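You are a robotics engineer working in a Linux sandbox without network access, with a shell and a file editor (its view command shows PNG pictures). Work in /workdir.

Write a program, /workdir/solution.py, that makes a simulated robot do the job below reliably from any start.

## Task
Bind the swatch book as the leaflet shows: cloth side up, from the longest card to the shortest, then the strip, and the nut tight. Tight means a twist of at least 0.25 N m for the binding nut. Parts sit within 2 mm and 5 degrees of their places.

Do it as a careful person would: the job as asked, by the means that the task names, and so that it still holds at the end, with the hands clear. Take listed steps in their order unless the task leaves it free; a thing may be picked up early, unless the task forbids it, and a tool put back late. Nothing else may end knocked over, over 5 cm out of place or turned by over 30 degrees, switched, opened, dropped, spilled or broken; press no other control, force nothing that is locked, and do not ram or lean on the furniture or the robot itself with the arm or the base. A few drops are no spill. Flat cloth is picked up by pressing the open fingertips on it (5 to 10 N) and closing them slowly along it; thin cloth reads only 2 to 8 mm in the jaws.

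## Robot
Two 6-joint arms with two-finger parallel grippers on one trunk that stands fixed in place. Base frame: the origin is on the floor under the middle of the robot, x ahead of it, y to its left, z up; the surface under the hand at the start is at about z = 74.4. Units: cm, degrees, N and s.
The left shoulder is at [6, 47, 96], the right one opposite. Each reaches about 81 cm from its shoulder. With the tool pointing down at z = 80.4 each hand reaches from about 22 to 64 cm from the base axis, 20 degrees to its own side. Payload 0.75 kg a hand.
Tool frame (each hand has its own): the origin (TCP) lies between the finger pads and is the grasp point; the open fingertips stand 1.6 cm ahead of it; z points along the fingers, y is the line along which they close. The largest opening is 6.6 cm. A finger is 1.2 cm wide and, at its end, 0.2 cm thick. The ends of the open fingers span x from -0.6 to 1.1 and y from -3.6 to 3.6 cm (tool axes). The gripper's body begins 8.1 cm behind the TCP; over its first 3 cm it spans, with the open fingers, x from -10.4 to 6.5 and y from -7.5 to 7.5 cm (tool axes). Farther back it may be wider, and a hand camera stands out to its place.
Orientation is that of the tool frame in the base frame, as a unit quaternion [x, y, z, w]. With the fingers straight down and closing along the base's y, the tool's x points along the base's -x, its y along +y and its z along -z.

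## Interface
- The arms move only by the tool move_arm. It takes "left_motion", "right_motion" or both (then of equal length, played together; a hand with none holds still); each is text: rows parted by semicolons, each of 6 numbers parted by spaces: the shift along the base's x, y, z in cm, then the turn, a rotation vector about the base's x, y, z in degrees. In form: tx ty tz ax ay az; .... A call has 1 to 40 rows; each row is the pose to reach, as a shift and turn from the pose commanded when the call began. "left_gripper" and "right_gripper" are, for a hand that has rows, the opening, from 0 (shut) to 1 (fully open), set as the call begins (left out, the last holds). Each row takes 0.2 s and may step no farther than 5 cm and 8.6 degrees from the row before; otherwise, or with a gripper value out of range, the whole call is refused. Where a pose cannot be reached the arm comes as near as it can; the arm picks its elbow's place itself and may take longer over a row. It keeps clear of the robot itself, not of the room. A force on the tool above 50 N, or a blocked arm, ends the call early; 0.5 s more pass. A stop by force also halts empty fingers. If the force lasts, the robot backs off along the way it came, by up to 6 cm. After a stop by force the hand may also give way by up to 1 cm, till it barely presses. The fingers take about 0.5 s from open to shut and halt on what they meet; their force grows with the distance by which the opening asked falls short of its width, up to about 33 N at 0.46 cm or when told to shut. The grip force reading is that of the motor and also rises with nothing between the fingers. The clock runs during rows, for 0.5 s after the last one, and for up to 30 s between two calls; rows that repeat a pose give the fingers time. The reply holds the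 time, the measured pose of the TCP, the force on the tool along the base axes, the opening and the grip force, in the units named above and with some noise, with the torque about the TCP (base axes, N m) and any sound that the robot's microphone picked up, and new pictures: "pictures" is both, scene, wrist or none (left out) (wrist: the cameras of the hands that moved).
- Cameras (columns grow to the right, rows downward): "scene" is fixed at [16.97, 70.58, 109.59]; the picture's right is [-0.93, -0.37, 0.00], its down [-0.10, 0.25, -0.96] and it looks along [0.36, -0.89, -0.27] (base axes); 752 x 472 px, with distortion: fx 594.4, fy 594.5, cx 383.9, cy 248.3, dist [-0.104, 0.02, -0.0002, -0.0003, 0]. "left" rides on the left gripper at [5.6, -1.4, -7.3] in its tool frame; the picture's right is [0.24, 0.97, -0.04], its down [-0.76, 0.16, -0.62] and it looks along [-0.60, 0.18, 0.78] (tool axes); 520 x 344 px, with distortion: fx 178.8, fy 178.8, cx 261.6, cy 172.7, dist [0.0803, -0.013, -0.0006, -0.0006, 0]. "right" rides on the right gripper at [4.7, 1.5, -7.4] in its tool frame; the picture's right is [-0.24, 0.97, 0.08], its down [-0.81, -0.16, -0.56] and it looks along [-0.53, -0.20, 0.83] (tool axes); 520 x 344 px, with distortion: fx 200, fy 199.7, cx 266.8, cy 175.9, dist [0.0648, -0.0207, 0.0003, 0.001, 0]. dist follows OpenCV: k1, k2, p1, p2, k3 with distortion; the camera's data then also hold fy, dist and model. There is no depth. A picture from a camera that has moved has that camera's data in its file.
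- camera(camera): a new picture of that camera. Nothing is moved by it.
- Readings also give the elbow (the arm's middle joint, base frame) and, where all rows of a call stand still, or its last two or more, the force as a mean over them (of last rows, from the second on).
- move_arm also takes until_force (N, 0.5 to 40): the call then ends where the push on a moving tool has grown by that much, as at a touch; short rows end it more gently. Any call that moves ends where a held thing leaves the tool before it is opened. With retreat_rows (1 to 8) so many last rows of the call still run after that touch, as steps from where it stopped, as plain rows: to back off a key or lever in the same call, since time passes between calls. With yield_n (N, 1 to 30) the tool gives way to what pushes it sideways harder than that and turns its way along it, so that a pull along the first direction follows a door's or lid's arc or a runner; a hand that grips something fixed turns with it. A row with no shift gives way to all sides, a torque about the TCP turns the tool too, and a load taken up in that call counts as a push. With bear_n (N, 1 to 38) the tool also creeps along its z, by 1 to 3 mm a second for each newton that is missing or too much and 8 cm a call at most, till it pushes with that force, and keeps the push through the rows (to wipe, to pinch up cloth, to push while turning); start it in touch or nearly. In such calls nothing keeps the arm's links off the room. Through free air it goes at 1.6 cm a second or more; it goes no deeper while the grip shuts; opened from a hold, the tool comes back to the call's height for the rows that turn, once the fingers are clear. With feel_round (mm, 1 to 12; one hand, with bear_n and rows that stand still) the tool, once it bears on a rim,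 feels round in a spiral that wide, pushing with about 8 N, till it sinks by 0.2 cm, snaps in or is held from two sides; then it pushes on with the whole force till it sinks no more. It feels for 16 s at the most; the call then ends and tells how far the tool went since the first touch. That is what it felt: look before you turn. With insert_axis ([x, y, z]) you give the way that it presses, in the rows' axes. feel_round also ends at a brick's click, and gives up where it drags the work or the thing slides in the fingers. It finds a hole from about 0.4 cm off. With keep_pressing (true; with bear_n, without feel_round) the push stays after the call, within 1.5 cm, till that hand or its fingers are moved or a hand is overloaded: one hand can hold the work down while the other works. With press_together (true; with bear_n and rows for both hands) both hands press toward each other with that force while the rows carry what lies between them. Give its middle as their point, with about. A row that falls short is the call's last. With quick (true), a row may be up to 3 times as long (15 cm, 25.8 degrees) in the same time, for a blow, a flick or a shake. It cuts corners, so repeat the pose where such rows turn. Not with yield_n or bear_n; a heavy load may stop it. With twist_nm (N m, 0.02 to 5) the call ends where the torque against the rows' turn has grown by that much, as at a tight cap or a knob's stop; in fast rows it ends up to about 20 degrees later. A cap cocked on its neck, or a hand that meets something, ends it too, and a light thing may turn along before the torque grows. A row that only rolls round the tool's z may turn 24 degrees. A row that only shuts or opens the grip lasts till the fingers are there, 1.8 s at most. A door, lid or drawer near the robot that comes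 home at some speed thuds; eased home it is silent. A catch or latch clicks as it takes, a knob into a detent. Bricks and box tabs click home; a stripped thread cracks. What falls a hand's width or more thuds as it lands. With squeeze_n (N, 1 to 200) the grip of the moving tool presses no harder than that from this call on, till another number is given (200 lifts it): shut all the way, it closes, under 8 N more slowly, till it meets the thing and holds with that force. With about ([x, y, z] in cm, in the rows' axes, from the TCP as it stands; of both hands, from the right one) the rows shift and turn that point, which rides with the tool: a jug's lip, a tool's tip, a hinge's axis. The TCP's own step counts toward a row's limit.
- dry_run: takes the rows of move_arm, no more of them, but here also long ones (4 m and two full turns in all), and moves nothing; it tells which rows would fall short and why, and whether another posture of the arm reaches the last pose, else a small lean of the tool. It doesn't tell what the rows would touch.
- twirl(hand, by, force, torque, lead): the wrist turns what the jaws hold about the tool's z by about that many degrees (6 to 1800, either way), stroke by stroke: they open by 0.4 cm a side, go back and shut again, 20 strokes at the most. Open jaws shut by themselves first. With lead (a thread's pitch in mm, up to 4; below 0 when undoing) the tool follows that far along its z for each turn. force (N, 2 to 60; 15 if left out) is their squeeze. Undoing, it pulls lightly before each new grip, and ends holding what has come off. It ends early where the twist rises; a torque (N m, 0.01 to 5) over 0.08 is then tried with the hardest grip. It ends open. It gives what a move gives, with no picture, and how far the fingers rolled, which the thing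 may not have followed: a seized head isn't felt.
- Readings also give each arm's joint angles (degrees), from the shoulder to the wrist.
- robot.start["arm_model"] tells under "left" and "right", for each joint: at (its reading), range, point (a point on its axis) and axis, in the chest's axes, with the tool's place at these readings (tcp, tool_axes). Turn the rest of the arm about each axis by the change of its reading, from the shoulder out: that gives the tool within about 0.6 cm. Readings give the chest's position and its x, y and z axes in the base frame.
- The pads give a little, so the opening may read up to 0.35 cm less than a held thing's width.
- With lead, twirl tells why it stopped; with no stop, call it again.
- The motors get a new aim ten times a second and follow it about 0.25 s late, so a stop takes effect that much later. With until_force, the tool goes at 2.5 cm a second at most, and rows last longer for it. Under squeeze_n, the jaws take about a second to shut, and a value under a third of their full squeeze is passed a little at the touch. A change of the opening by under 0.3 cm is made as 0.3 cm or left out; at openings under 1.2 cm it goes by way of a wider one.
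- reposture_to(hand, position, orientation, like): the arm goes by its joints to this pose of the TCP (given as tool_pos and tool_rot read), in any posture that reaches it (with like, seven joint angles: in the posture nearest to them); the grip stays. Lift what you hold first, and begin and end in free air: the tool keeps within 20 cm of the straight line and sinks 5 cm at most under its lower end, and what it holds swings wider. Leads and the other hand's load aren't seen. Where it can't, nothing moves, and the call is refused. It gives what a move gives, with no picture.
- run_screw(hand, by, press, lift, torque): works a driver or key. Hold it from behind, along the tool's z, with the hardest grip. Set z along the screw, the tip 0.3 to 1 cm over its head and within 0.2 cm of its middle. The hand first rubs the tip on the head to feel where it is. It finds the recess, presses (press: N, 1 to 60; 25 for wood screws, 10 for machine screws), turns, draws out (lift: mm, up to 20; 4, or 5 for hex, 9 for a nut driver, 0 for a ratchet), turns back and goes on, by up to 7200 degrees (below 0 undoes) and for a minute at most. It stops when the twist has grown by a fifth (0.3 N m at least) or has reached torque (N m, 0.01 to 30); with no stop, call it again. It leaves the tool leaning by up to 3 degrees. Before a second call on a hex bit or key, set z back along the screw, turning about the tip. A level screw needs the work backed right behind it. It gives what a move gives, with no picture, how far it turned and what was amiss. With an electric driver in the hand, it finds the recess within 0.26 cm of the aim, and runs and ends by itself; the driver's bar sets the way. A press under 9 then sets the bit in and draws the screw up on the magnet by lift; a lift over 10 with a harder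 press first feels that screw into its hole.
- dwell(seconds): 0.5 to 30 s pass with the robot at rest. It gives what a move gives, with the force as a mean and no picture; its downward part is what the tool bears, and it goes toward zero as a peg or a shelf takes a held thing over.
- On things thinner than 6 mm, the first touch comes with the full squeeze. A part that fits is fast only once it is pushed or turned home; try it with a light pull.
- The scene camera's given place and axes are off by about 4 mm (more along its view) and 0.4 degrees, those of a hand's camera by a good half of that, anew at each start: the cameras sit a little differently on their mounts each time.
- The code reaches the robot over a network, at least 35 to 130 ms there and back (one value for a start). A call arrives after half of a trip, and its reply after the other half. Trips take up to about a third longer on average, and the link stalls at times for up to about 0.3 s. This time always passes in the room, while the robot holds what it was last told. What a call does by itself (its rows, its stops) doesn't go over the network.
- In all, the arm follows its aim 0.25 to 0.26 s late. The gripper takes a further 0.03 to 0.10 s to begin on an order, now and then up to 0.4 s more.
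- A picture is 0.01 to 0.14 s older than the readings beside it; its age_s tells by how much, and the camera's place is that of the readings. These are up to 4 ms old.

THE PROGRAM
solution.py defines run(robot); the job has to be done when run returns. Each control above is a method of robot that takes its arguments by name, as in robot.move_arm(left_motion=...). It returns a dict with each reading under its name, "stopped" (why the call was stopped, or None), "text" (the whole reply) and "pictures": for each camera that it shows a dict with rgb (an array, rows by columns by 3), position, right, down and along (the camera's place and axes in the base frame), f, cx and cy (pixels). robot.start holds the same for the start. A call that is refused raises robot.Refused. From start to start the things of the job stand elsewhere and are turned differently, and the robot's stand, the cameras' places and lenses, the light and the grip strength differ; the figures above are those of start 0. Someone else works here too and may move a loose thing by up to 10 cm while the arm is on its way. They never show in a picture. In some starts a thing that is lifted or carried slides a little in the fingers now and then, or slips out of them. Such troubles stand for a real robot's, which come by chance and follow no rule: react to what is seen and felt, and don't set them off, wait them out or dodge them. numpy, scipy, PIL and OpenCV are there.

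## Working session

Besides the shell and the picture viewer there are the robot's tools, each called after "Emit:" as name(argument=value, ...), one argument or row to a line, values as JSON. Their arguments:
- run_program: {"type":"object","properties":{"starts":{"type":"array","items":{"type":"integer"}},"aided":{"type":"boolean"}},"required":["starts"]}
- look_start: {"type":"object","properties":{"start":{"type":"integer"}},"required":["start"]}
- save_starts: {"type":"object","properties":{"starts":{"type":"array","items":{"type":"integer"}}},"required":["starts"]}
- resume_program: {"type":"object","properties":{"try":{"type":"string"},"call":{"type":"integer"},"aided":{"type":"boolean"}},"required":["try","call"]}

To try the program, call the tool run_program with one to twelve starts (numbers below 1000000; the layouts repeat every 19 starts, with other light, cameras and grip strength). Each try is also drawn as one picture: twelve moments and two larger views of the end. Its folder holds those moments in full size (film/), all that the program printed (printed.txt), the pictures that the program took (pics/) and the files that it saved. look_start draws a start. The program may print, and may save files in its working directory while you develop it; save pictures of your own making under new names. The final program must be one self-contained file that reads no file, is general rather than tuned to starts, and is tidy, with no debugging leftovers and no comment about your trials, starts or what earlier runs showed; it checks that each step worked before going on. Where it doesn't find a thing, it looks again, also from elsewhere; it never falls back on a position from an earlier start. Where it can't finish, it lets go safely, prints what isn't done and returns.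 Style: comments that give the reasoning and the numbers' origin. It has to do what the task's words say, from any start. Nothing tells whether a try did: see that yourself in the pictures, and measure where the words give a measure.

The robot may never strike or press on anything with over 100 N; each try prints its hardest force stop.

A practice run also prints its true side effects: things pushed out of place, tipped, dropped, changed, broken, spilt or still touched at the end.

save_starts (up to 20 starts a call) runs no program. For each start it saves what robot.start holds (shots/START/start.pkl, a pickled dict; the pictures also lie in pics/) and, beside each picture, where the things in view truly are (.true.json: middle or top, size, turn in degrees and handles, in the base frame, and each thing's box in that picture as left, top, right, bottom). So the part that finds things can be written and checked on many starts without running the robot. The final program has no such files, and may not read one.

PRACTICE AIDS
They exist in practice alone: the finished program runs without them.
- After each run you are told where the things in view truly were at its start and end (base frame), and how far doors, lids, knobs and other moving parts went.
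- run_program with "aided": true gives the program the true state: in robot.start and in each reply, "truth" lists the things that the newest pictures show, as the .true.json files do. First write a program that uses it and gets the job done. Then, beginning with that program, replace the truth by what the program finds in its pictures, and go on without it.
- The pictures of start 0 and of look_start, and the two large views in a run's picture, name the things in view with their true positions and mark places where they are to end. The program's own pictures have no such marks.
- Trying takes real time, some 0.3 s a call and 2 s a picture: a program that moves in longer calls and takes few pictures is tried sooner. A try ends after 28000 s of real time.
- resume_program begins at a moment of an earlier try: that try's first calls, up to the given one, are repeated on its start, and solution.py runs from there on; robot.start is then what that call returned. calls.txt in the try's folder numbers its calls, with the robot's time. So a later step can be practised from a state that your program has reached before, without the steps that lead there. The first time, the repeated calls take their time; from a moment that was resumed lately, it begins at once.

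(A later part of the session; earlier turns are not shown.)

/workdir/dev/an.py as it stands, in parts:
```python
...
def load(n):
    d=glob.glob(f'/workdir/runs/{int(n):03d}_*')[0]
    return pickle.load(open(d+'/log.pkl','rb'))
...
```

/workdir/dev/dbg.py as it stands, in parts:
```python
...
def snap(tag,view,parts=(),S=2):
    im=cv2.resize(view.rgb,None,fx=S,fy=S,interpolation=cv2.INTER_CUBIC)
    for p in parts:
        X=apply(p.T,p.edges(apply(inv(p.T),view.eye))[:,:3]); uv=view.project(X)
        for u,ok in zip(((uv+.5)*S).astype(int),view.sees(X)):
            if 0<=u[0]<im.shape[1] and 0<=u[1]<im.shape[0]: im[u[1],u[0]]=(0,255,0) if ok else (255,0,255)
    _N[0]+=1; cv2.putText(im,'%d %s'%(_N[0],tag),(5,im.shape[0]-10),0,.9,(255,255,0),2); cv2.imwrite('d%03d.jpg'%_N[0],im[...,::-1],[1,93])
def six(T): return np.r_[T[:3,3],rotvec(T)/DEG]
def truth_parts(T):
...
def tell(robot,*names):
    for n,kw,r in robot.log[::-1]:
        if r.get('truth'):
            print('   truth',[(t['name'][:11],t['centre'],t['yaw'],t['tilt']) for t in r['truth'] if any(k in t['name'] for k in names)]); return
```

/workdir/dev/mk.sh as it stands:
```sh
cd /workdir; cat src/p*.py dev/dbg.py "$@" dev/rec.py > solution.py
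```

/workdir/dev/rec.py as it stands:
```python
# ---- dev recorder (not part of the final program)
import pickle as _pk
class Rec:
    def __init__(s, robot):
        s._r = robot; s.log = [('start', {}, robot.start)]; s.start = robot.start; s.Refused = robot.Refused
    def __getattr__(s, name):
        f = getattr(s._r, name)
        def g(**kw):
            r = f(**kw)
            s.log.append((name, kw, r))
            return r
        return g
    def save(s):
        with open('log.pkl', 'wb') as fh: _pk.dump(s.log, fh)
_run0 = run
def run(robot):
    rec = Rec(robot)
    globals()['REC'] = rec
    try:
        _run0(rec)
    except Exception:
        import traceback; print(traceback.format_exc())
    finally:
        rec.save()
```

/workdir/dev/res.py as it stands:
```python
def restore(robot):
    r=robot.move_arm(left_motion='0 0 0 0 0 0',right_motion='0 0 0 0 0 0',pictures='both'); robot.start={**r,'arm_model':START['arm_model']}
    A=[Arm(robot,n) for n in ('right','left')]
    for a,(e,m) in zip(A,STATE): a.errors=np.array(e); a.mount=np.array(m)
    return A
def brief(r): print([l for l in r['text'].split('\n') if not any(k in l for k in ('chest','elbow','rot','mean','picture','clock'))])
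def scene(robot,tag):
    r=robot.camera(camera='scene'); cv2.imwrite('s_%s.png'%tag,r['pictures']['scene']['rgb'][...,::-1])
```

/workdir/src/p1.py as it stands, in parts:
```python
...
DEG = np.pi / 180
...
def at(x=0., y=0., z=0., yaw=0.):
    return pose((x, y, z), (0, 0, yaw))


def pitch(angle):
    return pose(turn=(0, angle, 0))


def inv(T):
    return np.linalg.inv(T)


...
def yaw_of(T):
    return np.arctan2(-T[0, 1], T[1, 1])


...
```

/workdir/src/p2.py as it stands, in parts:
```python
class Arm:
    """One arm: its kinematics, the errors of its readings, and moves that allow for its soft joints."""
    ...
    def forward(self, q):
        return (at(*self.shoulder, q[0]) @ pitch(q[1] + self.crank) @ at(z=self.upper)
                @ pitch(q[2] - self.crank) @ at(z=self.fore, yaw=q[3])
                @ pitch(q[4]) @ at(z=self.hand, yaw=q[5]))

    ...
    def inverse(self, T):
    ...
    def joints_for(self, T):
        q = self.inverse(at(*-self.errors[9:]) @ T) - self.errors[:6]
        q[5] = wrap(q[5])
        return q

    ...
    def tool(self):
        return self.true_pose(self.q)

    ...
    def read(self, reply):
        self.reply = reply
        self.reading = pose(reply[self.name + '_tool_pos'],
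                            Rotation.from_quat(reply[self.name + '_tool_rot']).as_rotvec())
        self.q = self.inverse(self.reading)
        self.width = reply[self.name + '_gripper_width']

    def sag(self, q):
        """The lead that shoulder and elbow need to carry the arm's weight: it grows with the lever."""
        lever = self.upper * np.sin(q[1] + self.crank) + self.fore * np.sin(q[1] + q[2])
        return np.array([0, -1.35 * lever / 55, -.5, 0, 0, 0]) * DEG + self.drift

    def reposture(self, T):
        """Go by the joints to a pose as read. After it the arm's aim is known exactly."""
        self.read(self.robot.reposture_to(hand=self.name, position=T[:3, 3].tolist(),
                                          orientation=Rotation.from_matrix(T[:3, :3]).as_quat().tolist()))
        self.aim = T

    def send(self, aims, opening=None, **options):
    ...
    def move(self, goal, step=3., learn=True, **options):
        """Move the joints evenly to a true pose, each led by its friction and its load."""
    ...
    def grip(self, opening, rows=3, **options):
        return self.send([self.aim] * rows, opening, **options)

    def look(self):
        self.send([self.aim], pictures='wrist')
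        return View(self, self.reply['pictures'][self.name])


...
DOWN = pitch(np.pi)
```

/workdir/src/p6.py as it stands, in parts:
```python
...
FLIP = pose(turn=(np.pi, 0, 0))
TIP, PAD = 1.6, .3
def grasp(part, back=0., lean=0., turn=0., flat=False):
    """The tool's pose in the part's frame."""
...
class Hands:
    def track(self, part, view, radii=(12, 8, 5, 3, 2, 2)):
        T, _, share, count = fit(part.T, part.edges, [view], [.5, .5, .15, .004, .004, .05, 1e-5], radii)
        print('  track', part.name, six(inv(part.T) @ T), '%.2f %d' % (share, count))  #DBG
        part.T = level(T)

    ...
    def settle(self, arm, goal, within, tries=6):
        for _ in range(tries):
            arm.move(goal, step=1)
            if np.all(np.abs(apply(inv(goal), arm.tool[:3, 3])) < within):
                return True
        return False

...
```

View /workdir/v/a.png

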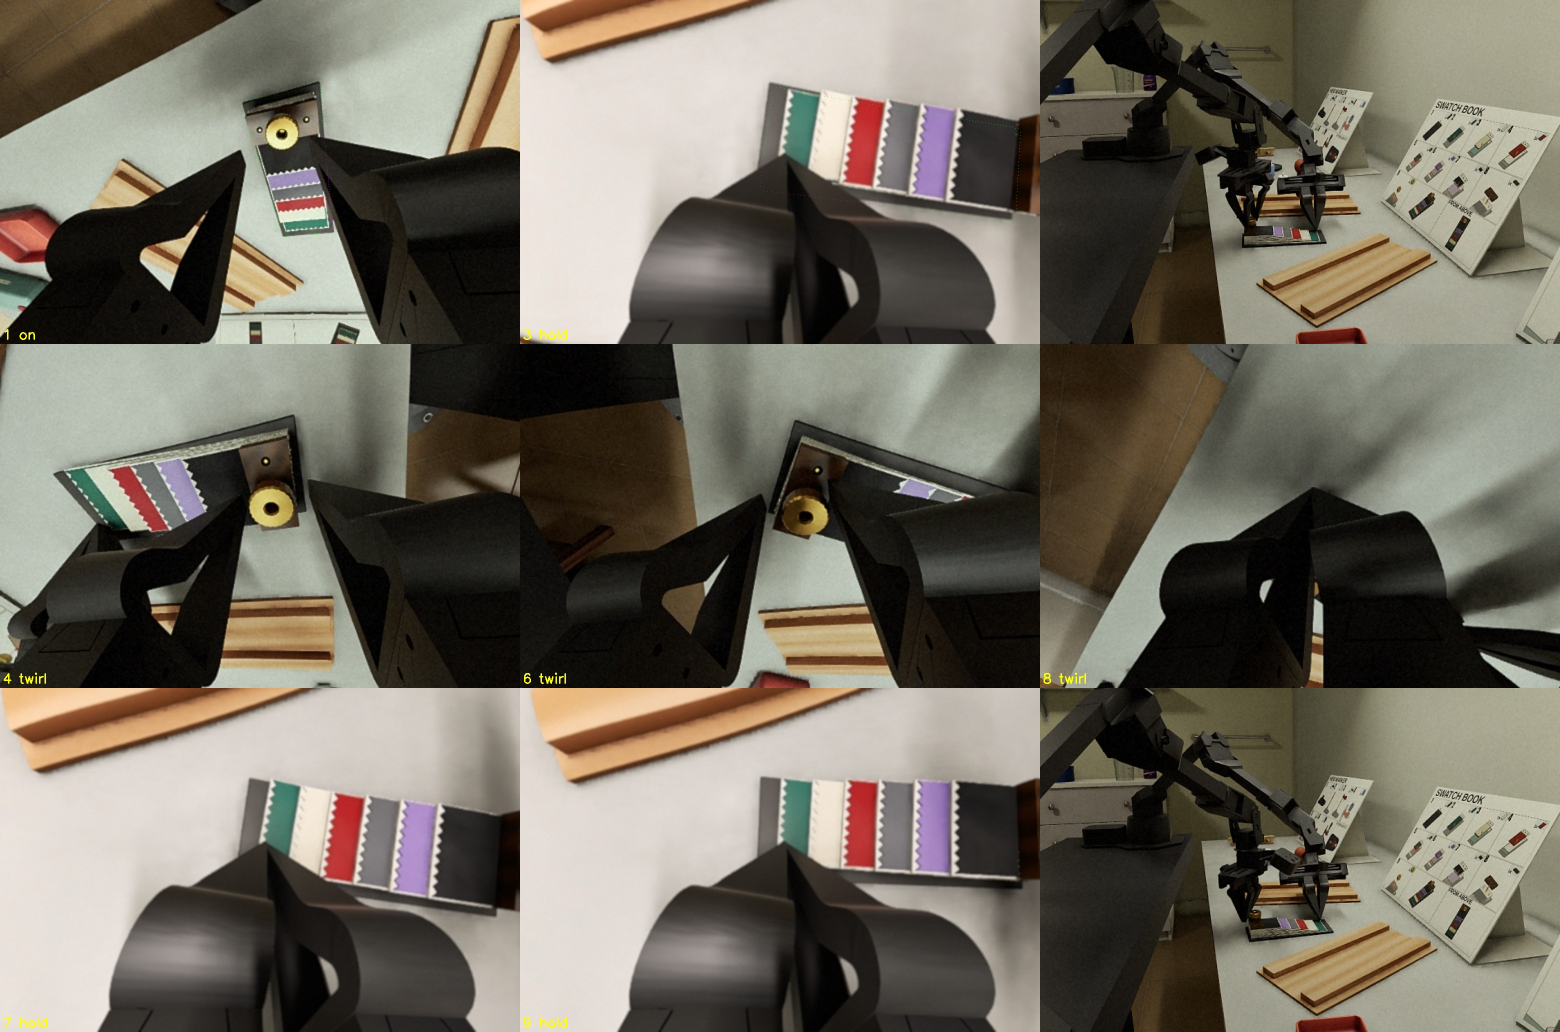

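```bash
cd /workdir && cat > dev/e14.py <<'E'
def run(robot):
    A=restore(robot); a,b=A
    park=lambda a:at(24,34*a.side,96)@DOWN
    b.reposture(park(b)); a.aim=a.forward(a.q+a.sag(a.q))
    parts=truth_parts(robot.start['truth']); back=parts['back']; s=back.scale; nut=parts['nut']
    J=Hands(); J.back=back
    a.grip(3.6); a.move(at(z=6)@a.tool); a.reposture(a.reading); tell(robot,'nut','back')
    v=a.look(); J.track(back,v); nut.T=at(*nut.T[:3,3],yaw_of(back.T)+222*DEG); J.track(nut,v); snap('on',v,[back,nut])
    H=back.T@at(-15*s,-2*s,.3,90*DEG)@pitch(-30*DEG)@FLIP@at(-PAD,0,-TIP)
    b.move(at(z=8)@H,opening=0); b.move(at(z=1)@H)
    for z in (.4,0,-.3,-.6): b.move(at(z=z)@H,learn=False); print(z,b.tool[:3,3]-H[:3,3],b.reply['left_force'])
    G=nut.T@grasp(nut); print(a.joints_for(G)/DEG)
    a.move(at(z=4)@G); v=a.look(); J.track(back,v); J.track(nut,v); snap('nut',v,[back,nut]); G=nut.T@grasp(nut); a.move(at(z=1.5)@G); J.settle(a,G,(.1,.1,.1)); print(six(inv(G)@a.tool),len(robot.log)); scene(robot,'a')
    tq=lambda:np.array(a.reply['right_wrist_torque'])@a.reading[:3,2]
    def roll(by,rate,**kw):
        n=int(abs(by)/rate)+1; q=a.q[5]; ok=a.send([a.aim@at(yaw=by*DEG*i/n) for i in range(1,n+1)],**kw)
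        print('  roll %d: %.1f lag %.1f tq %.2f w %.2f f %.1f'%(by,(a.q[5]-q)/DEG,(a.inverse(a.aim)[5]-a.q[5])/DEG,tq(),a.width,a.reply['right_finger_force']),a.tool[:3,3],a.reply['stopped'],[l for l in a.reply['text'].split('\n') if 'sound' in l or 'hear' in l]); return ok
    for i in range(24):
        a.grip(0,5,squeeze_n=10); ok=roll(110,8,twist_nm=.15); v=a.look(); tell(robot,'nut','back')
        if i%4==0 or not ok: snap('stroke',v,[back,nut])
        if not ok: break
        a.grip(3.4,2); roll(-110,20)
    scene(robot,'b'); print('calls',len(robot.log))
    a.grip(0,5,squeeze_n=200)
    for i in range(14): roll(2,1)
    a.look(); tell(robot,'nut','back')
    a.grip(3.6); a.move(at(z=6)@a.tool); b.move(at(z=6)@b.tool)
E
sh dev/mk.sh dev/st014.py dev/res.py dev/e14.py
```

```text
(no output)
```

Emit:
resume_program(
  try="015_start32",
  call=344,
  aided=true,
)

```text
start 32: the program ran to its end; ended at 811 s after 158 calls; force stops 0; side effects: none; picture: runs/018_start32/film.png
truly, at the start (base frame, cm): swatch book back middle [41.9, -0.2, 76.6], turned 111.0 degrees; green satin swatch middle [53.2, 24.8, 76.3], turned 84.0 degrees; cream cotton swatch middle [43.5, -16.0, 76.3], turned 126.0 degrees; red satin swatch middle [55.2, 14.5, 76.3], turned 85.0 degrees; grey wool swatch middle [39.0, 15.9, 76.3], turned 92.0 degrees; purple lining swatch middle [57.3, -7.5, 76.3], turned 116.0 degrees; black crepe swatch middle [36.8, 25.4, 76.3], turned 102.0 degrees; binding strip middle [59.2, -17.6, 76.6], turned -147.0 degrees; binding nut middle [31.4, -16.5, 75.3], turned -176.0 degrees; card rest middle [47.5, 19.8, 75.4], turned -94.0 degrees; card rest middle [51.7, -16.4, 75.4], turned -60.0 degrees; nozzle slider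 middle [34.7, 41.4, 76.0], turned -84.0 degrees; jar lid middle [46.9, 44.7, 75.9], turned -44.0 degrees; puffer bulb middle [53.0, 47.8, 77.5], turned -109.0 degrees; chalk jar middle [42.5, 50.4, 77.1], turned -54.0 degrees; orange tray middle [43.0, -40.1, 75.9], turned -92.0 degrees
truly, at the end (base frame, cm): swatch book back middle [42.0, 1.8, 76.6], turned 80.0 degrees; green satin swatch middle [41.8, 1.9, 75.3], turned 79.0 degrees; cream cotton swatch middle [40.8, 1.9, 75.5], turned 78.0 degrees; red satin swatch middle [39.9, 2.1, 75.8], turned 79.0 degrees; grey wool swatch middle [39.0, 2.3, 76.1], turned 79.0 degrees; purple lining swatch middle [38.1, 2.5, 76.4], turned 79.0 degrees; black crepe swatch middle [37.2, 2.7, 76.6], turned 79.0 degrees; binding strip middle [35.4, 3.0, 77.1], turned -101.0 degrees; binding nut middle [35.4, 3.1, 78.2], turned 141.0 degrees; card rest middle [47.5, 19.8, 75.4], turned -94.0 degrees; card rest middle [51.7, -16.4, 75.4], turned -60.0 degrees; leaflet middle [80.1, -0.9, 87.7], turned -89.0 degrees; orange tray middle [43.0, -40.1, 75.9], turned -92.0 degrees; nozzle slider middle [34.7, 41.4, 76.0], turned -84.0 degrees; jar lid middle [46.9, 44.7, 75.9], turned -44.0 degrees
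0, 0)]
  roll -110: -109.5 lag -0.3 tq 0.11 w 3.37 f 0.1 [33.97 -0.39 79.33] None []
  roll 110: 108.8 lag 0.9 tq -0.32 w 2.22 f 8.8 [34.05 -0.24 79.31] None []
   truth [('swatch book', [41.1, -0.3, 76.6], 90.0, 0), ('binding nut', [34.3, -0.3, 78.2], 157.0, 0)]
  roll -110: -109.0 lag -0.5 tq 0.09 w 3.40 f 0.1 [33.96 -0.32 79.28] None []
  roll 110: 109.2 lag 0.5 tq -0.19 w 2.04 f 9.2 [33.68 -0.02 79.29] None []
   truth [('swatch book', [41.2, -0.9, 76.6], 94.0, 0), ('binding nut', [34.4, -1.4, 78.2], 155.0, 0)]
  roll -110: -108.6 lag -1.0 tq 0.41 w 3.40 f 0.0 [32.29  0.18 79.33] None []
  roll 110: 109.2 lag 0.3 tq -0.09 w 0.00 f 26.4 [33.71 -0.14 79.32] None []
   truth [('swatch book', [42.0, 0.7, 76.6], 88.0, 0), ('binding nut', [35.2, 1.0, 78.2], 149.0, 0)]
  roll -110: -109.0 lag -0.8 tq 0.04 w 3.40 f 0.1 [33.85 -0.3  79.35] None []
  roll 110: 109.3 lag 0.4 tq -0.08 w 0.00 f 17.8 [33.87 -0.3  79.32] None []
   truth [('swatch book', [42.4, 1.6, 76.6], 83.0, 0), ('binding nut', [35.6, 2.5, 78.2], 144.0, 0)]
  roll -110: -109.3 lag -0.5 tq 0.13 w 3.40 f 0.0 [33.79 -0.23 79.32] None []
  roll 110: 109.6 lag 0.3 tq -0.09 w 0.00 f 19.8 [33.78 -0.31 79.25] None []
   truth [('swatch book', [42.3, 1.6, 76.6], 82.0, 0), ('binding nut', [35.5, 2.5, 78.2], 143.0, 0)]
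  roll -110: -109.3 lag -0.6 tq 0.08 w 3.40 f 0.1 [33.92 -0.23 79.34] None []
calls 140
  roll 2: 1.6 lag 0.4 tq -0.12 w 0.00 f 26.2 [33.93 -0.13 79.32] None []
  roll 2: 2.2 lag 0.1 tq -0.10 w 0.00 f 25.4 [33.87 -0.29 79.33] None []
  roll 2: 1.8 lag 0.3 tq -0.11 w 0.00 f 25.8 [33.82 -0.26 79.33] None []
  roll 2: 2.0 lag 0.3 tq -0.11 w 0.00 f 25.7 [33.87 -0.22 79.33] None []
  roll 2: 1.9 lag 0.5 tq -0.10 w 0.00 f 25.6 [33.78 -0.29 79.32] None []
  roll 2: 1.9 lag 0.5 tq -0.11 w 0.00 f 25.5 [33.79 -0.27 79.32] None []
  roll 2: 2.1 lag 0.4 tq -0.09 w 0.00 f 25.7 [33.85 -0.2  79.31] None []
  roll 2: 2.2 lag 0.2 tq -0.08 w 0.00 f 25.9 [33.88 -0.21 79.31] None []
  roll 2: 2.0 lag 0.2 tq -0.12 w 0.00 f 25.3 [33.89 -0.15 79.33] None []
  roll 2: 1.5 lag 0.7 tq -0.11 w 0.00 f 26.0 [33.87 -0.17 79.33] None []
  roll 2: 2.4 lag 0.2 tq -0.08 w 0.00 f 26.2 [33.89 -0.19 79.33] None []
  roll 2: 1.9 lag 0.4 tq -0.09 w 0.00 f 25.9 [33.79 -0.29 79.3 ] None []
  roll 2: 2.0 lag 0.3 tq -0.10 w 0.00 f 26.0 [33.79 -0.28 79.3 ] None []
  roll 2: 1.8 lag 0.6 tq -0.08 w 0.00 f 25.4 [33.8  -0.26 79.3 ] None []
   truth [('swatch book', [42.1, 1.6, 76.6], 82.0, 0), ('binding nut', [35.4, 2.6, 78.2], 143.0, 0)]
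```

```bash
cd /workdir && head -52 runs/018_start32/printed.txt | cut -c1-200
```

```text
   truth [('swatch book', [41.0, 0.0, 76.6], 89.0, 0), ('binding nut', [34.2, 0.1, 78.7], -176.0, 0)]
  track back [ 0.19 -0.01  0.01  0.01 -0.13  0.47] 0.92 127
  track nut [-0.02  0.18 -0.04  0.    0.   -0.  ] 0.65 31
0.4 [0.03 0.01 0.43] [3.1, -2.0, 2.9]
0 [ 0.04 -0.02  0.26] [-3.6, 2.4, 7.2]
-0.3 [ 0.07 -0.08  0.25] [-4.1, 2.7, 7.7]
-0.6 [ 0.08 -0.11  0.22] [-9.9, 8.2, 9.2]
[  59.95   50.23   60.64   -1.78   68.18 -164.89]
  track back [ 0.36 -0.01 -0.19 -0.01 -0.03  0.04] 0.78 84
  track nut [-0.15 -0.02 -0.07 -0.    0.    0.  ] 0.46 22
[-0.    0.04 -0.08 -0.16 -0.09 -0.05] 18
  roll 110: 109.5 lag 0.9 tq -0.10 w 2.26 f 9.4 [34.02 -0.16 79.54] None []
   truth [('swatch book', [41.1, -0.3, 76.6], 91.0, 0), ('binding nut', [34.3, -0.4, 78.7], 74.0, 0)]
  roll -110: -109.0 lag -0.5 tq 0.07 w 3.37 f 0.1 [34.03 -0.15 79.53] None []
  roll 110: 109.6 lag 0.4 tq -0.13 w 2.26 f 9.2 [34.06 -0.28 79.44] None []
   truth [('swatch book', [41.0, -0.2, 76.6], 90.0, 0), ('binding nut', [34.2, -0.2, 78.7], -35.0, 0)]
  roll -110: -109.3 lag -0.5 tq 0.06 w 3.37 f 0.1 [33.98 -0.26 79.44] None []
  roll 110: 109.2 lag 0.5 tq -0.05 w 2.22 f 9.4 [34.02 -0.33 79.41] None []
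   truth [('swatch book', [41.1, -0.4, 76.6], 91.0, 0), ('binding nut', [34.3, -0.5, 78.6], -145.0, 0)]
  roll -110: -109.3 lag -0.6 tq 0.05 w 3.40 f 0.0 [33.94 -0.41 79.39] None []
  roll 110: 108.9 lag 0.8 tq -0.11 w 2.26 f 8.7 [34.02 -0.25 79.37] None []
   truth [('swatch book', [41.1, -0.3, 76.6], 90.0, 0), ('binding nut', [34.3, -0.4, 78.6], 106.0, 0)]
  roll -110: -109.8 lag -0.2 tq 0.11 w 3.37 f 0.1 [33.93 -0.31 79.39] None []
  roll 110: 109.3 lag 0.5 tq -0.09 w 2.26 f 9.0 [34.03 -0.33 79.35] None []
   truth [('swatch book', [41.1, -0.3, 76.6], 90.0, 0), ('binding nut', [34.3, -0.4, 78.6], -3.0, 0)]
  roll -110: -108.7 lag -0.7 tq 0.05 w 3.37 f 0.0 [33.92 -0.45 79.29] None []
  roll 110: 109.0 lag 0.7 tq -0.17 w 2.22 f 9.2 [34.   -0.37 79.25] None []
   truth [('swatch book', [41.1, -0.4, 76.6], 91.0, 0), ('binding nut', [34.3, -0.5, 78.6], -113.0, 0)]
  roll -110: -109.0 lag -0.7 tq 0.09 w 3.40 f 0.0 [33.95 -0.33 79.34] None []
  roll 110: 108.9 lag 0.7 tq -0.14 w 2.26 f 8.8 [34.06 -0.36 79.34] None []
   truth [('swatch book', [41.1, -0.4, 76.6], 91.0, 0), ('binding nut', [34.3, -0.5, 78.5], 138.0, 0)]
  roll -110: -109.4 lag -0.4 tq 0.07 w 3.37 f 0.0 [33.96 -0.29 79.34] None []
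  roll 110: 109.0 lag 0.8 tq -0.20 w 2.26 f 9.0 [34.01 -0.31 79.3 ] None []
   truth [('swatch book', [41.1, -0.3, 76.6], 90.0, 0), ('binding nut', [34.3, -0.4, 78.5], 29.0, 0)]
  roll -110: -109.3 lag -0.6 tq 0.10 w 3.37 f 0.1 [33.95 -0.34 79.32] None []
  roll 110: 109.0 lag 0.7 tq -0.20 w 2.22 f 9.1 [34.06 -0.3  79.28] None []
   truth [('swatch book', [41.1, -0.3, 76.6], 90.0, 0), ('binding nut', [34.3, -0.4, 78.5], -80.0, 0)]
  roll -110: -109.3 lag -0.6 tq 0.05 w 3.40 f 0.0 [33.91 -0.37 79.3 ] None []
  roll 110: 109.3 lag 0.6 tq -0.13 w 2.26 f 9.1 [34.05 -0.44 79.28] None []
   truth [('swatch book', [41.1, -0.5, 76.6], 91.0, 0), ('binding nut', [34.3, -0.6, 78.5], 170.0, 0)]
  roll -110: -109.5 lag -0.5 tq 0.09 w 3.37 f 0.0 [33.9  -0.3  79.28] None []
  roll 110: 109.4 lag 0.4 tq -0.15 w 2.22 f 8.5 [34.08 -0.48 79.28] None []
   truth [('swatch book', [41.1, -0.4, 76.6], 90.0, 0), ('binding nut', [34.3, -0.4, 78.4], 61.0, 0)]
  roll -110: -109.1 lag -0.7 tq 0.06 w 3.40 f 0.0 [33.94 -0.42 79.28] None []
  roll 110: 109.7 lag 0.3 tq -0.07 w 2.26 f 8.5 [34.02 -0.24 79.29] None []
   truth [('swatch book', [41.1, -0.4, 76.6], 90.0, 0), ('binding nut', [34.3, -0.4, 78.4], -49.0, 0)]
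  roll -110: -109.5 lag -0.5 tq 0.08 w 3.44 f 0.1 [33.92 -0.35 79.28] None []
  roll 110: 109.7 lag 0.2 tq -0.09 w 2.26 f 8.5 [34.05 -0.32 79.26] None []
   truth [('swatch book', [41.1, -0.3, 76.6], 90.0, 0), ('binding nut', [34.3, -0.4, 78.4], -159.0, 0)]
  roll -110: -109.5 lag -0.4 tq 0.10 w 3.37 f 0.1 [33.98 -0.38 79.25] None []
  roll 110: 108.7 lag 0.8 tq -0.15 w 2.22 f 8.7 [34.04 -0.43 79.22] None []
   truth [('swatch book', [41.1, -0.5, 76.6], 91.0, 0), ('binding nut', [34.3, -0.6, 78.3], 93.0, 0)]
```

```bash
cd /workdir && sed -n 53,72p runs/018_start32/printed.txt | cut -c1-200; cat > dev/e15.py <<'E'
def run(robot):
    A=restore(robot); a,b=A
    a.aim=a.forward(a.q+a.sag(a.q))
    tq=lambda:np.array(a.reply['right_wrist_torque'])@a.reading[:3,2]
    def roll(by,rate,**kw):
        n=int(abs(by)/rate)+1; q=a.q[5]; ok=a.send([a.aim@at(yaw=by*DEG*i/n) for i in range(1,n+1)],pictures='wrist',**kw); t={t['name']:t for t in a.reply['truth']}
        print('  roll %d: %.1f lag %.1f tq %.2f w %.2f f %.1f'%(by,(a.q[5]-q)/DEG,(a.inverse(a.aim)[5]-a.q[5])/DEG,tq(),a.width,a.reply['right_finger_force']),t['binding nut']['yaw'],t['binding nut']['centre'],t['swatch book back']['yaw'],a.reply['stopped'],[l for l in a.reply['text'].split('\n') if 'sound' in l or 'hear' in l]); return ok
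    a.grip(0,5,squeeze_n=200); k=0
    for i in range(60):
        roll(4,2); k+=tq()<-.3
        if k>9: break
    a.grip(3.6); snap('e',a.look())
E
sh dev/mk.sh dev/st014.py dev/res.py dev/e15.py; cd dev; python - <<'E'
import pickle
L=pickle.load(open('../runs/018_start32/log.pkl','rb'))
for k in range(100,122):
    n,kw,r=L[k]; print(344+k,kw.get('right_gripper'),r['right_joint angles'][6],r['right_wrist_torque'][2],[t['yaw'] for t in r.get('truth',[]) if t['name']=='binding nut'])
E
```

```text
  roll -110: -109.4 lag -0.5 tq 0.08 w 3.44 f 0.1 [33.9  -0.41 79.27] None []
  roll 110: 109.2 lag 0.4 tq -0.15 w 2.26 f 8.8 [34.05 -0.36 79.27] None []
   truth [('swatch book', [41.1, -0.4, 76.6], 91.0, 0), ('binding nut', [34.3, -0.5, 78.3], -17.0, 0)]
  roll -110: -108.9 lag -0.8 tq 0.09 w 3.37 f 0.0 [33.99 -0.33 79.31] None []
  roll 110: 109.9 lag 0.1 tq -0.11 w 2.26 f 8.9 [34.08 -0.39 79.28] None []
   truth [('swatch book', [41.1, -0.4, 76.6], 91.0, 0), ('binding nut', [34.3, -0.5, 78.3], -127.0, 0)]
  roll -110: -109.3 lag -0.6 tq 0.04 w 3.37 f 0.0 [33.95 -0.37 79.27] None []
  roll 110: 109.2 lag 0.4 tq -0.08 w 2.22 f 8.0 [34.07 -0.34 79.29] None []
   truth [('swatch book', [41.1, -0.5, 76.6], 91.0, 0), ('binding nut', [34.3, -0.5, 78.3], 124.0, 0)]
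  roll -110: -109.1 lag -0.6 tq 0.12 w 3.40 f 0.0 [33.93 -0.4  79.29] None []
  roll 110: 108.9 lag 0.8 tq -0.13 w 2.26 f 8.2 [34.06 -0.35 79.25] None []
   truth [('swatch book', [41.1, -0.5, 76.6], 91.0, 0), ('binding nut', [34.3, -0.6, 78.2], 15.0, 0)]
  roll -110: -109.5 lag -0.4 tq 0.09 w 3.37 f 0.0 [34.   -0.49 79.23] None []
  roll 110: 109.3 lag 0.4 tq -0.18 w 2.26 f 9.2 [34.08 -0.38 79.22] None []
   truth [('swatch book', [41.1, -0.4, 76.6], 90.0, 0), ('binding nut', [34.3, -0.4, 78.2], -95.0, 0)]
  roll -110: -109.5 lag -0.3 tq 0.11 w 3.37 f 0.1 [33.97 -0.39 79.33] None []
  roll 110: 108.8 lag 0.9 tq -0.32 w 2.22 f 8.8 [34.05 -0.24 79.31] None []
   truth [('swatch book', [41.1, -0.3, 76.6], 90.0, 0), ('binding nut', [34.3, -0.3, 78.2], 157.0, 0)]
  roll -110: -109.0 lag -0.5 tq 0.09 w 3.40 f 0.1 [33.96 -0.32 79.28] None []
  roll 110: 109.2 lag 0.5 tq -0.19 w 2.04 f 9.2 [33.68 -0.02 79.29] None []
444 None -54.9 0.08 [124.0]
445 None -54.8 0.11 [124.0]
446 0.5151515151515151 -54.8 0.08 [124.0]
447 None -164.1 -0.12 [124.0]
448 0.0 -164.3 -0.08 [124.0]
449 None -55.4 0.13 [15.0]
450 None -55.3 0.12 [15.0]
451 0.5151515151515151 -54.8 0.09 [15.0]
452 None -164.3 -0.09 [15.0]
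453 0.0 -164.4 -0.08 [15.0]
454 None -55.1 0.18 [-95.0]
455 None -54.9 0.12 [-95.0]
456 0.5151515151515151 -54.9 0.08 [-95.0]
457 None -164.3 -0.11 [-95.0]
458 0.0 -164.4 0.0 [-95.0]
459 None -55.4 0.32 [157.0]
460 None -55.2 0.27 [157.0]
461 0.5151515151515151 -55.0 0.14 [157.0]
462 None -164.1 -0.09 [157.0]
463 0.0 -164.3 -0.07 [157.0]
464 None -55.2 0.19 [155.0]
465 None -55.1 0.24 [155.0]
```

Emit:
resume_program(
  try="018_start32",
  call=457,
  aided=true,
)

```text
start 32: the program ran to its end; ended at 775 s after 39 calls; force stops 0; side effects: swatch green is still touched; picture: runs/019_start32/film.png
truly, at the start (base frame, cm): swatch book back middle [41.9, -0.2, 76.6], turned 111.0 degrees; green satin swatch middle [53.2, 24.8, 76.3], turned 84.0 degrees; cream cotton swatch middle [43.5, -16.0, 76.3], turned 126.0 degrees; red satin swatch middle [55.2, 14.5, 76.3], turned 85.0 degrees; grey wool swatch middle [39.0, 15.9, 76.3], turned 92.0 degrees; purple lining swatch middle [57.3, -7.5, 76.3], turned 116.0 degrees; black crepe swatch middle [36.8, 25.4, 76.3], turned 102.0 degrees; binding strip middle [59.2, -17.6, 76.6], turned -147.0 degrees; binding nut middle [31.4, -16.5, 75.3], turned -176.0 degrees; card rest middle [47.5, 19.8, 75.4], turned -94.0 degrees; card rest middle [51.7, -16.4, 75.4], turned -60.0 degrees; nozzle slider middle [34.7, 41.4, 76.0], turned -84.0 degrees; jar lid middle [46.9, 44.7, 75.9], turned -44.0 degrees; puffer bulb middle [53.0, 47.8, 77.5], turned -109.0 degrees; chalk jar middle [42.5, 50.4, 77.1], turned -54.0 degrees; orange tray middle [43.0, -40.1, 75.9], turned -92.0 degrees
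truly, at the end (base frame, cm): swatch book back middle [41.0, -0.4, 76.6], turned 89.0 degrees; green satin swatch middle [40.7, -0.4, 75.2], turned 89.0 degrees; cream cotton swatch middle [39.7, -0.5, 75.5], turned 88.0 degrees; red satin swatch middle [38.8, -0.4, 75.8], turned 89.0 degrees; grey wool swatch middle [37.9, -0.4, 76.1], turned 89.0 degrees; purple lining swatch middle [36.9, -0.3, 76.4], turned 89.0 degrees; black crepe swatch middle [36.0, -0.3, 76.6], turned 89.0 degrees; binding strip middle [34.1, -0.3, 77.1], turned -91.0 degrees; binding nut middle [34.2, -0.3, 78.2], turned 127.0 degrees; card rest middle [47.5, 19.8, 75.4], turned -94.0 degrees; card rest middle [51.7, -16.4, 75.4], turned -60.0 degrees; leaflet middle [80.1, -0.9, 87.7], turned -89.0 degrees; orange tray middle [43.0, -40.1, 75.9], turned -92.0 degrees; nozzle slider middle [34.7, 41.4, 76.0], turned -84.0 degrees
 4: 3.8 lag 0.8 tq -0.11 w 2.15 f 32.8 -118.0 [34.3, -0.3, 78.2] 90.0 None []
  roll 4: 4.0 lag 0.8 tq -0.08 w 2.15 f 33.3 -122.0 [34.3, -0.3, 78.2] 90.0 None []
  roll 4: 3.7 lag 1.1 tq -0.19 w 2.15 f 32.8 -126.0 [34.3, -0.3, 78.2] 90.0 None []
  roll 4: 4.2 lag 0.9 tq -0.13 w 2.15 f 32.5 -130.0 [34.3, -0.3, 78.2] 90.0 None []
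  roll 4: 3.5 lag 1.4 tq -0.17 w 2.15 f 32.7 -134.0 [34.3, -0.3, 78.2] 90.0 None []
  roll 4: 4.5 lag 0.9 tq -0.13 w 2.15 f 33.3 -138.0 [34.3, -0.3, 78.2] 90.0 None []
  roll 4: 3.9 lag 0.9 tq -0.08 w 2.15 f 32.8 -142.0 [34.3, -0.3, 78.2] 90.0 None []
  roll 4: 4.1 lag 0.9 tq -0.10 w 2.15 f 32.8 -146.0 [34.3, -0.3, 78.2] 90.0 None []
  roll 4: 4.0 lag 0.9 tq -0.14 w 2.15 f 33.5 -150.0 [34.3, -0.3, 78.2] 90.0 None []
  roll 4: 4.3 lag 0.6 tq -0.17 w 2.15 f 32.3 -154.0 [34.3, -0.3, 78.2] 90.0 None []
  roll 4: 3.7 lag 0.9 tq -0.17 w 2.15 f 32.5 -158.0 [34.3, -0.3, 78.2] 90.0 None []
  roll 4: 3.9 lag 1.0 tq -0.19 w 2.15 f 32.4 -162.0 [34.3, -0.3, 78.2] 90.0 None []
  roll 4: 3.9 lag 1.2 tq -0.21 w 2.15 f 33.0 -166.0 [34.3, -0.3, 78.2] 90.0 None []
  roll 4: 4.4 lag 0.8 tq -0.18 w 2.15 f 32.7 -170.0 [34.3, -0.3, 78.2] 90.0 None []
  roll 4: 3.7 lag 1.1 tq -0.20 w 2.15 f 32.7 -174.0 [34.3, -0.3, 78.2] 90.0 None []
  roll 4: 3.6 lag 1.5 tq -0.25 w 2.15 f 32.9 -177.0 [34.3, -0.3, 78.2] 90.0 None []
  roll 4: 4.9 lag 0.6 tq -0.24 w 2.15 f 33.2 178.0 [34.3, -0.3, 78.2] 90.0 None []
  roll 4: 3.9 lag 0.7 tq -0.28 w 2.15 f 33.2 174.0 [34.3, -0.3, 78.2] 90.0 None []
  roll 4: 3.3 lag 1.4 tq -0.30 w 2.15 f 33.1 171.0 [34.3, -0.3, 78.2] 90.0 None []
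  roll 4: 4.1 lag 1.4 tq -0.32 w 2.15 f 33.4 166.0 [34.3, -0.3, 78.2] 90.0 None []
  roll 4: 4.4 lag 1.0 tq -0.27 w 2.15 f 33.1 162.0 [34.3, -0.3, 78.2] 90.0 None []
  roll 4: 4.1 lag 0.9 tq -0.27 w 2.15 f 33.1 158.0 [34.3, -0.3, 78.2] 89.0 None []
  roll 4: 3.8 lag 1.2 tq -0.34 w 2.15 f 32.9 154.0 [34.3, -0.3, 78.2] 89.0 None []
  roll 4: 3.5 lag 1.7 tq -0.37 w 2.15 f 32.9 151.0 [34.2, -0.3, 78.2] 89.0 None []
  roll 4: 4.4 lag 1.2 tq -0.34 w 2.15 f 33.3 147.0 [34.2, -0.3, 78.2] 89.0 None []
  roll 4: 3.8 lag 1.4 tq -0.36 w 2.15 f 32.9 143.0 [34.2, -0.3, 78.2] 90.0 None []
  roll 4: 4.1 lag 1.3 tq -0.39 w 2.15 f 33.4 139.0 [34.2, -0.3, 78.2] 89.0 None []
  roll 4: 4.2 lag 1.1 tq -0.39 w 2.15 f 33.1 135.0 [34.2, -0.3, 78.2] 89.0 None []
  roll 4: 3.7 lag 1.4 tq -0.43 w 2.15 f 32.7 131.0 [34.2, -0.3, 78.2] 89.0 None []
  roll 4: 4.0 lag 1.4 tq -0.37 w 2.15 f 33.3 127.0 [34.2, -0.3, 78.2] 89.0 None []
```

```bash
cd /workdir && python - <<'E'
s=open('dev/e15.py').read()
s=s[:s.index("    a.grip(0,5")]+'''    for k in range(4):
        a.grip(3.4); roll(-165-a.q[5]/DEG,20); a.grip(0,5,squeeze_n=200)
        for i in range(8): roll(12,3)
    a.grip(3.6); snap('e',a.look())
'''
open('dev/e15.py','w').write(s)
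E
sh dev/mk.sh dev/st014.py dev/res.py dev/e15.py; tail -2 runs/019_start32/calls.txt
```

```text
495 774.1 s move_arm
496 774.9 s move_arm
```

Emit:
resume_program(
  try="019_start32",
  call=495,
  aided=true,
)

```text
start 32: the program ran to its end; ended at 847 s after 47 calls; force stops 0; side effects: swatch green is still touched; swatch nut is still touched; picture: runs/020_start32/film.png
truly, at the start (base frame, cm): swatch book back middle [41.9, -0.2, 76.6], turned 111.0 degrees; green satin swatch middle [53.2, 24.8, 76.3], turned 84.0 degrees; cream cotton swatch middle [43.5, -16.0, 76.3], turned 126.0 degrees; red satin swatch middle [55.2, 14.5, 76.3], turned 85.0 degrees; grey wool swatch middle [39.0, 15.9, 76.3], turned 92.0 degrees; purple lining swatch middle [57.3, -7.5, 76.3], turned 116.0 degrees; black crepe swatch middle [36.8, 25.4, 76.3], turned 102.0 degrees; binding strip middle [59.2, -17.6, 76.6], turned -147.0 degrees; binding nut middle [31.4, -16.5, 75.3], turned -176.0 degrees; card rest middle [47.5, 19.8, 75.4], turned -94.0 degrees; card rest middle [51.7, -16.4, 75.4], turned -60.0 degrees; nozzle slider middle [34.7, 41.4, 76.0], turned -84.0 degrees; jar lid middle [46.9, 44.7, 75.9], turned -44.0 degrees; puffer bulb middle [53.0, 47.8, 77.5], turned -109.0 degrees; chalk jar middle [42.5, 50.4, 77.1], turned -54.0 degrees; orange tray middle [43.0, -40.1, 75.9], turned -92.0 degrees
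truly, at the end (base frame, cm): swatch book back middle [39.8, -2.3, 76.6], turned 95.0 degrees; green satin swatch middle [39.6, -2.3, 75.2], turned 94.0 degrees; cream cotton swatch middle [38.6, -2.6, 75.5], turned 94.0 degrees; red satin swatch middle [37.7, -2.6, 75.8], turned 94.0 degrees; grey wool swatch middle [36.7, -2.6, 76.1], turned 94.0 degrees; purple lining swatch middle [35.8, -2.7, 76.3], turned 95.0 degrees; black crepe swatch middle [34.9, -2.7, 76.6], turned 95.0 degrees; binding strip middle [33.0, -2.9, 77.1], turned -86.0 degrees; binding nut middle [33.1, -2.9, 78.1], turned 15.0 degrees; card rest middle [51.7, -16.4, 75.4], turned -60.0 degrees; card rest middle [47.5, 19.8, 75.4], turned -94.0 degrees; leaflet middle [80.1, -0.9, 87.7], turned -89.0 degrees; orange tray middle [43.0, -40.1, 75.9], turned -92.0 degrees; nozzle slider middle [34.7, 41.4, 76.0], turned -84.0 degrees
ag 1.3 tq -0.70 w 2.18 f 33.0 79.0 [34.1, -0.2, 78.2] 89.0 None []
  roll 12: 12.2 lag 1.1 tq -0.63 w 2.18 f 32.3 69.0 [34.1, -0.4, 78.3] 89.0 None []
  roll 12: 12.0 lag 1.1 tq -0.67 w 2.22 f 33.1 63.0 [34.1, -0.4, 78.3] 89.0 None []
  roll -96: -95.6 lag -1.2 tq 0.09 w 3.40 f 0.1 63.0 [34.0, -0.4, 78.1] 89.0 None []
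  roll 12: 10.6 lag 0.7 tq -0.58 w 2.22 f 33.1 61.0 [34.0, -0.1, 78.1] 88.0 None []
  roll 12: 12.5 lag 0.1 tq -0.38 w 2.18 f 33.2 60.0 [34.0, 0.0, 78.1] 88.0 None []
  roll 12: 11.8 lag 0.3 tq -0.64 w 2.18 f 33.4 59.0 [34.0, 0.2, 78.2] 87.0 None []
  roll 12: 12.1 lag 0.2 tq -0.48 w 2.22 f 33.7 58.0 [34.0, 0.1, 78.2] 87.0 None []
  roll 12: 11.5 lag 0.7 tq -0.55 w 2.15 f 32.9 58.0 [34.0, 0.0, 78.1] 87.0 None []
  roll 12: 11.9 lag 0.8 tq -0.61 w 2.18 f 33.2 58.0 [34.0, -0.1, 78.1] 87.0 None []
  roll 12: 12.5 lag 0.3 tq -0.49 w 2.15 f 33.5 58.0 [34.0, -0.4, 78.2] 88.0 None []
  roll 12: 11.9 lag 0.3 tq -0.30 w 2.00 f 32.8 59.0 [34.0, -0.7, 78.1] 90.0 None []
  roll -96: -95.5 lag -1.1 tq 0.09 w 3.40 f 0.1 59.0 [34.0, -0.7, 78.1] 90.0 None []
  roll 12: 10.2 lag 1.1 tq -0.60 w 2.15 f 33.2 58.0 [33.9, -0.4, 78.1] 89.0 None []
  roll 12: 12.1 lag 1.0 tq -0.72 w 2.15 f 32.9 48.0 [33.9, -0.4, 78.1] 88.0 None []
  roll 12: 12.3 lag 0.7 tq -0.59 w 2.11 f 32.7 43.0 [33.9, -0.4, 78.1] 88.0 None []
  roll 12: 11.4 lag 1.3 tq -0.77 w 2.07 f 32.9 37.0 [33.8, -0.3, 78.2] 88.0 None []
  roll 12: 12.1 lag 1.2 tq -0.79 w 2.07 f 33.0 26.0 [33.6, 0.0, 78.2] 85.0 None []
  roll 12: 11.9 lag 1.3 tq -0.87 w 2.07 f 32.9 15.0 [33.5, 0.4, 78.2] 84.0 None []
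  roll 12: 11.7 lag 1.6 tq -0.97 w 2.07 f 33.0 4.0 [33.5, 0.6, 78.2] 83.0 None []
  roll 12: 13.2 lag 0.5 tq -0.45 w 1.89 f 32.5 2.0 [33.5, 0.8, 78.2] 82.0 None []
  roll -95: -93.7 lag -1.6 tq 0.27 w 3.37 f 0.0 7.0 [33.3, -0.4, 78.1] 86.0 None []
  roll 12: 11.5 lag -0.2 tq -0.05 w 0.00 f 25.7 10.0 [33.3, -1.3, 78.1] 90.0 None []
  roll 12: 12.1 lag -0.3 tq -0.07 w 0.00 f 26.1 10.0 [33.3, -1.3, 78.1] 90.0 None []
  roll 12: 11.9 lag -0.2 tq -0.07 w 0.00 f 26.1 10.0 [33.3, -1.3, 78.1] 90.0 None []
  roll 12: 11.7 lag 0.1 tq -0.08 w 0.00 f 25.3 10.0 [33.3, -1.3, 78.1] 90.0 None []
  roll 12: 12.4 lag -0.3 tq -0.10 w 0.00 f 25.7 10.0 [33.3, -1.3, 78.1] 90.0 None []
  roll 12: 11.8 lag -0.0 tq -0.08 w 0.00 f 25.5 10.0 [33.3, -1.3, 78.1] 90.0 None []
  roll 12: 11.9 lag 0.1 tq -0.10 w 0.00 f 26.0 10.0 [33.3, -1.3, 78.1] 90.0 None []
  roll 12: 11.9 lag 0.2 tq -0.05 w 0.00 f 25.4 10.0 [33.3, -1.3, 78.1] 90.0 None []
```

```bash
cd /workdir
cat > dev/e16.py <<'E'
SURVEY=((26,36,96,0,0),(40,38,96,0,0),(49,26,96,0,12),(46,10,95,-15,15),(36,0,94,0,0),(24,10,94,0,0),(38,14,88,60,15),(36,18,88,-80,-15),(40,20,89,-160,0))
def run(robot):
    A=[Arm(robot,n) for n in ('right','left')]
    park=lambda a:at(24,34*a.side,96)@DOWN
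    for a in A: a.reposture(park(a))
    for a in A:
        for x,y,z,yaw,lean in SURVEY:
            a.move(at(x,y*a.side,z,yaw*a.side*DEG)@pitch(-lean*DEG)@DOWN); a.look()
        a.move(park(a))
E
sh dev/mk.sh dev/e16.py; df -h /workdir | tail -1; du -sh runs
```

```text
/dev/vda        252G  2.6G   79G   4% /
977M	runs
```

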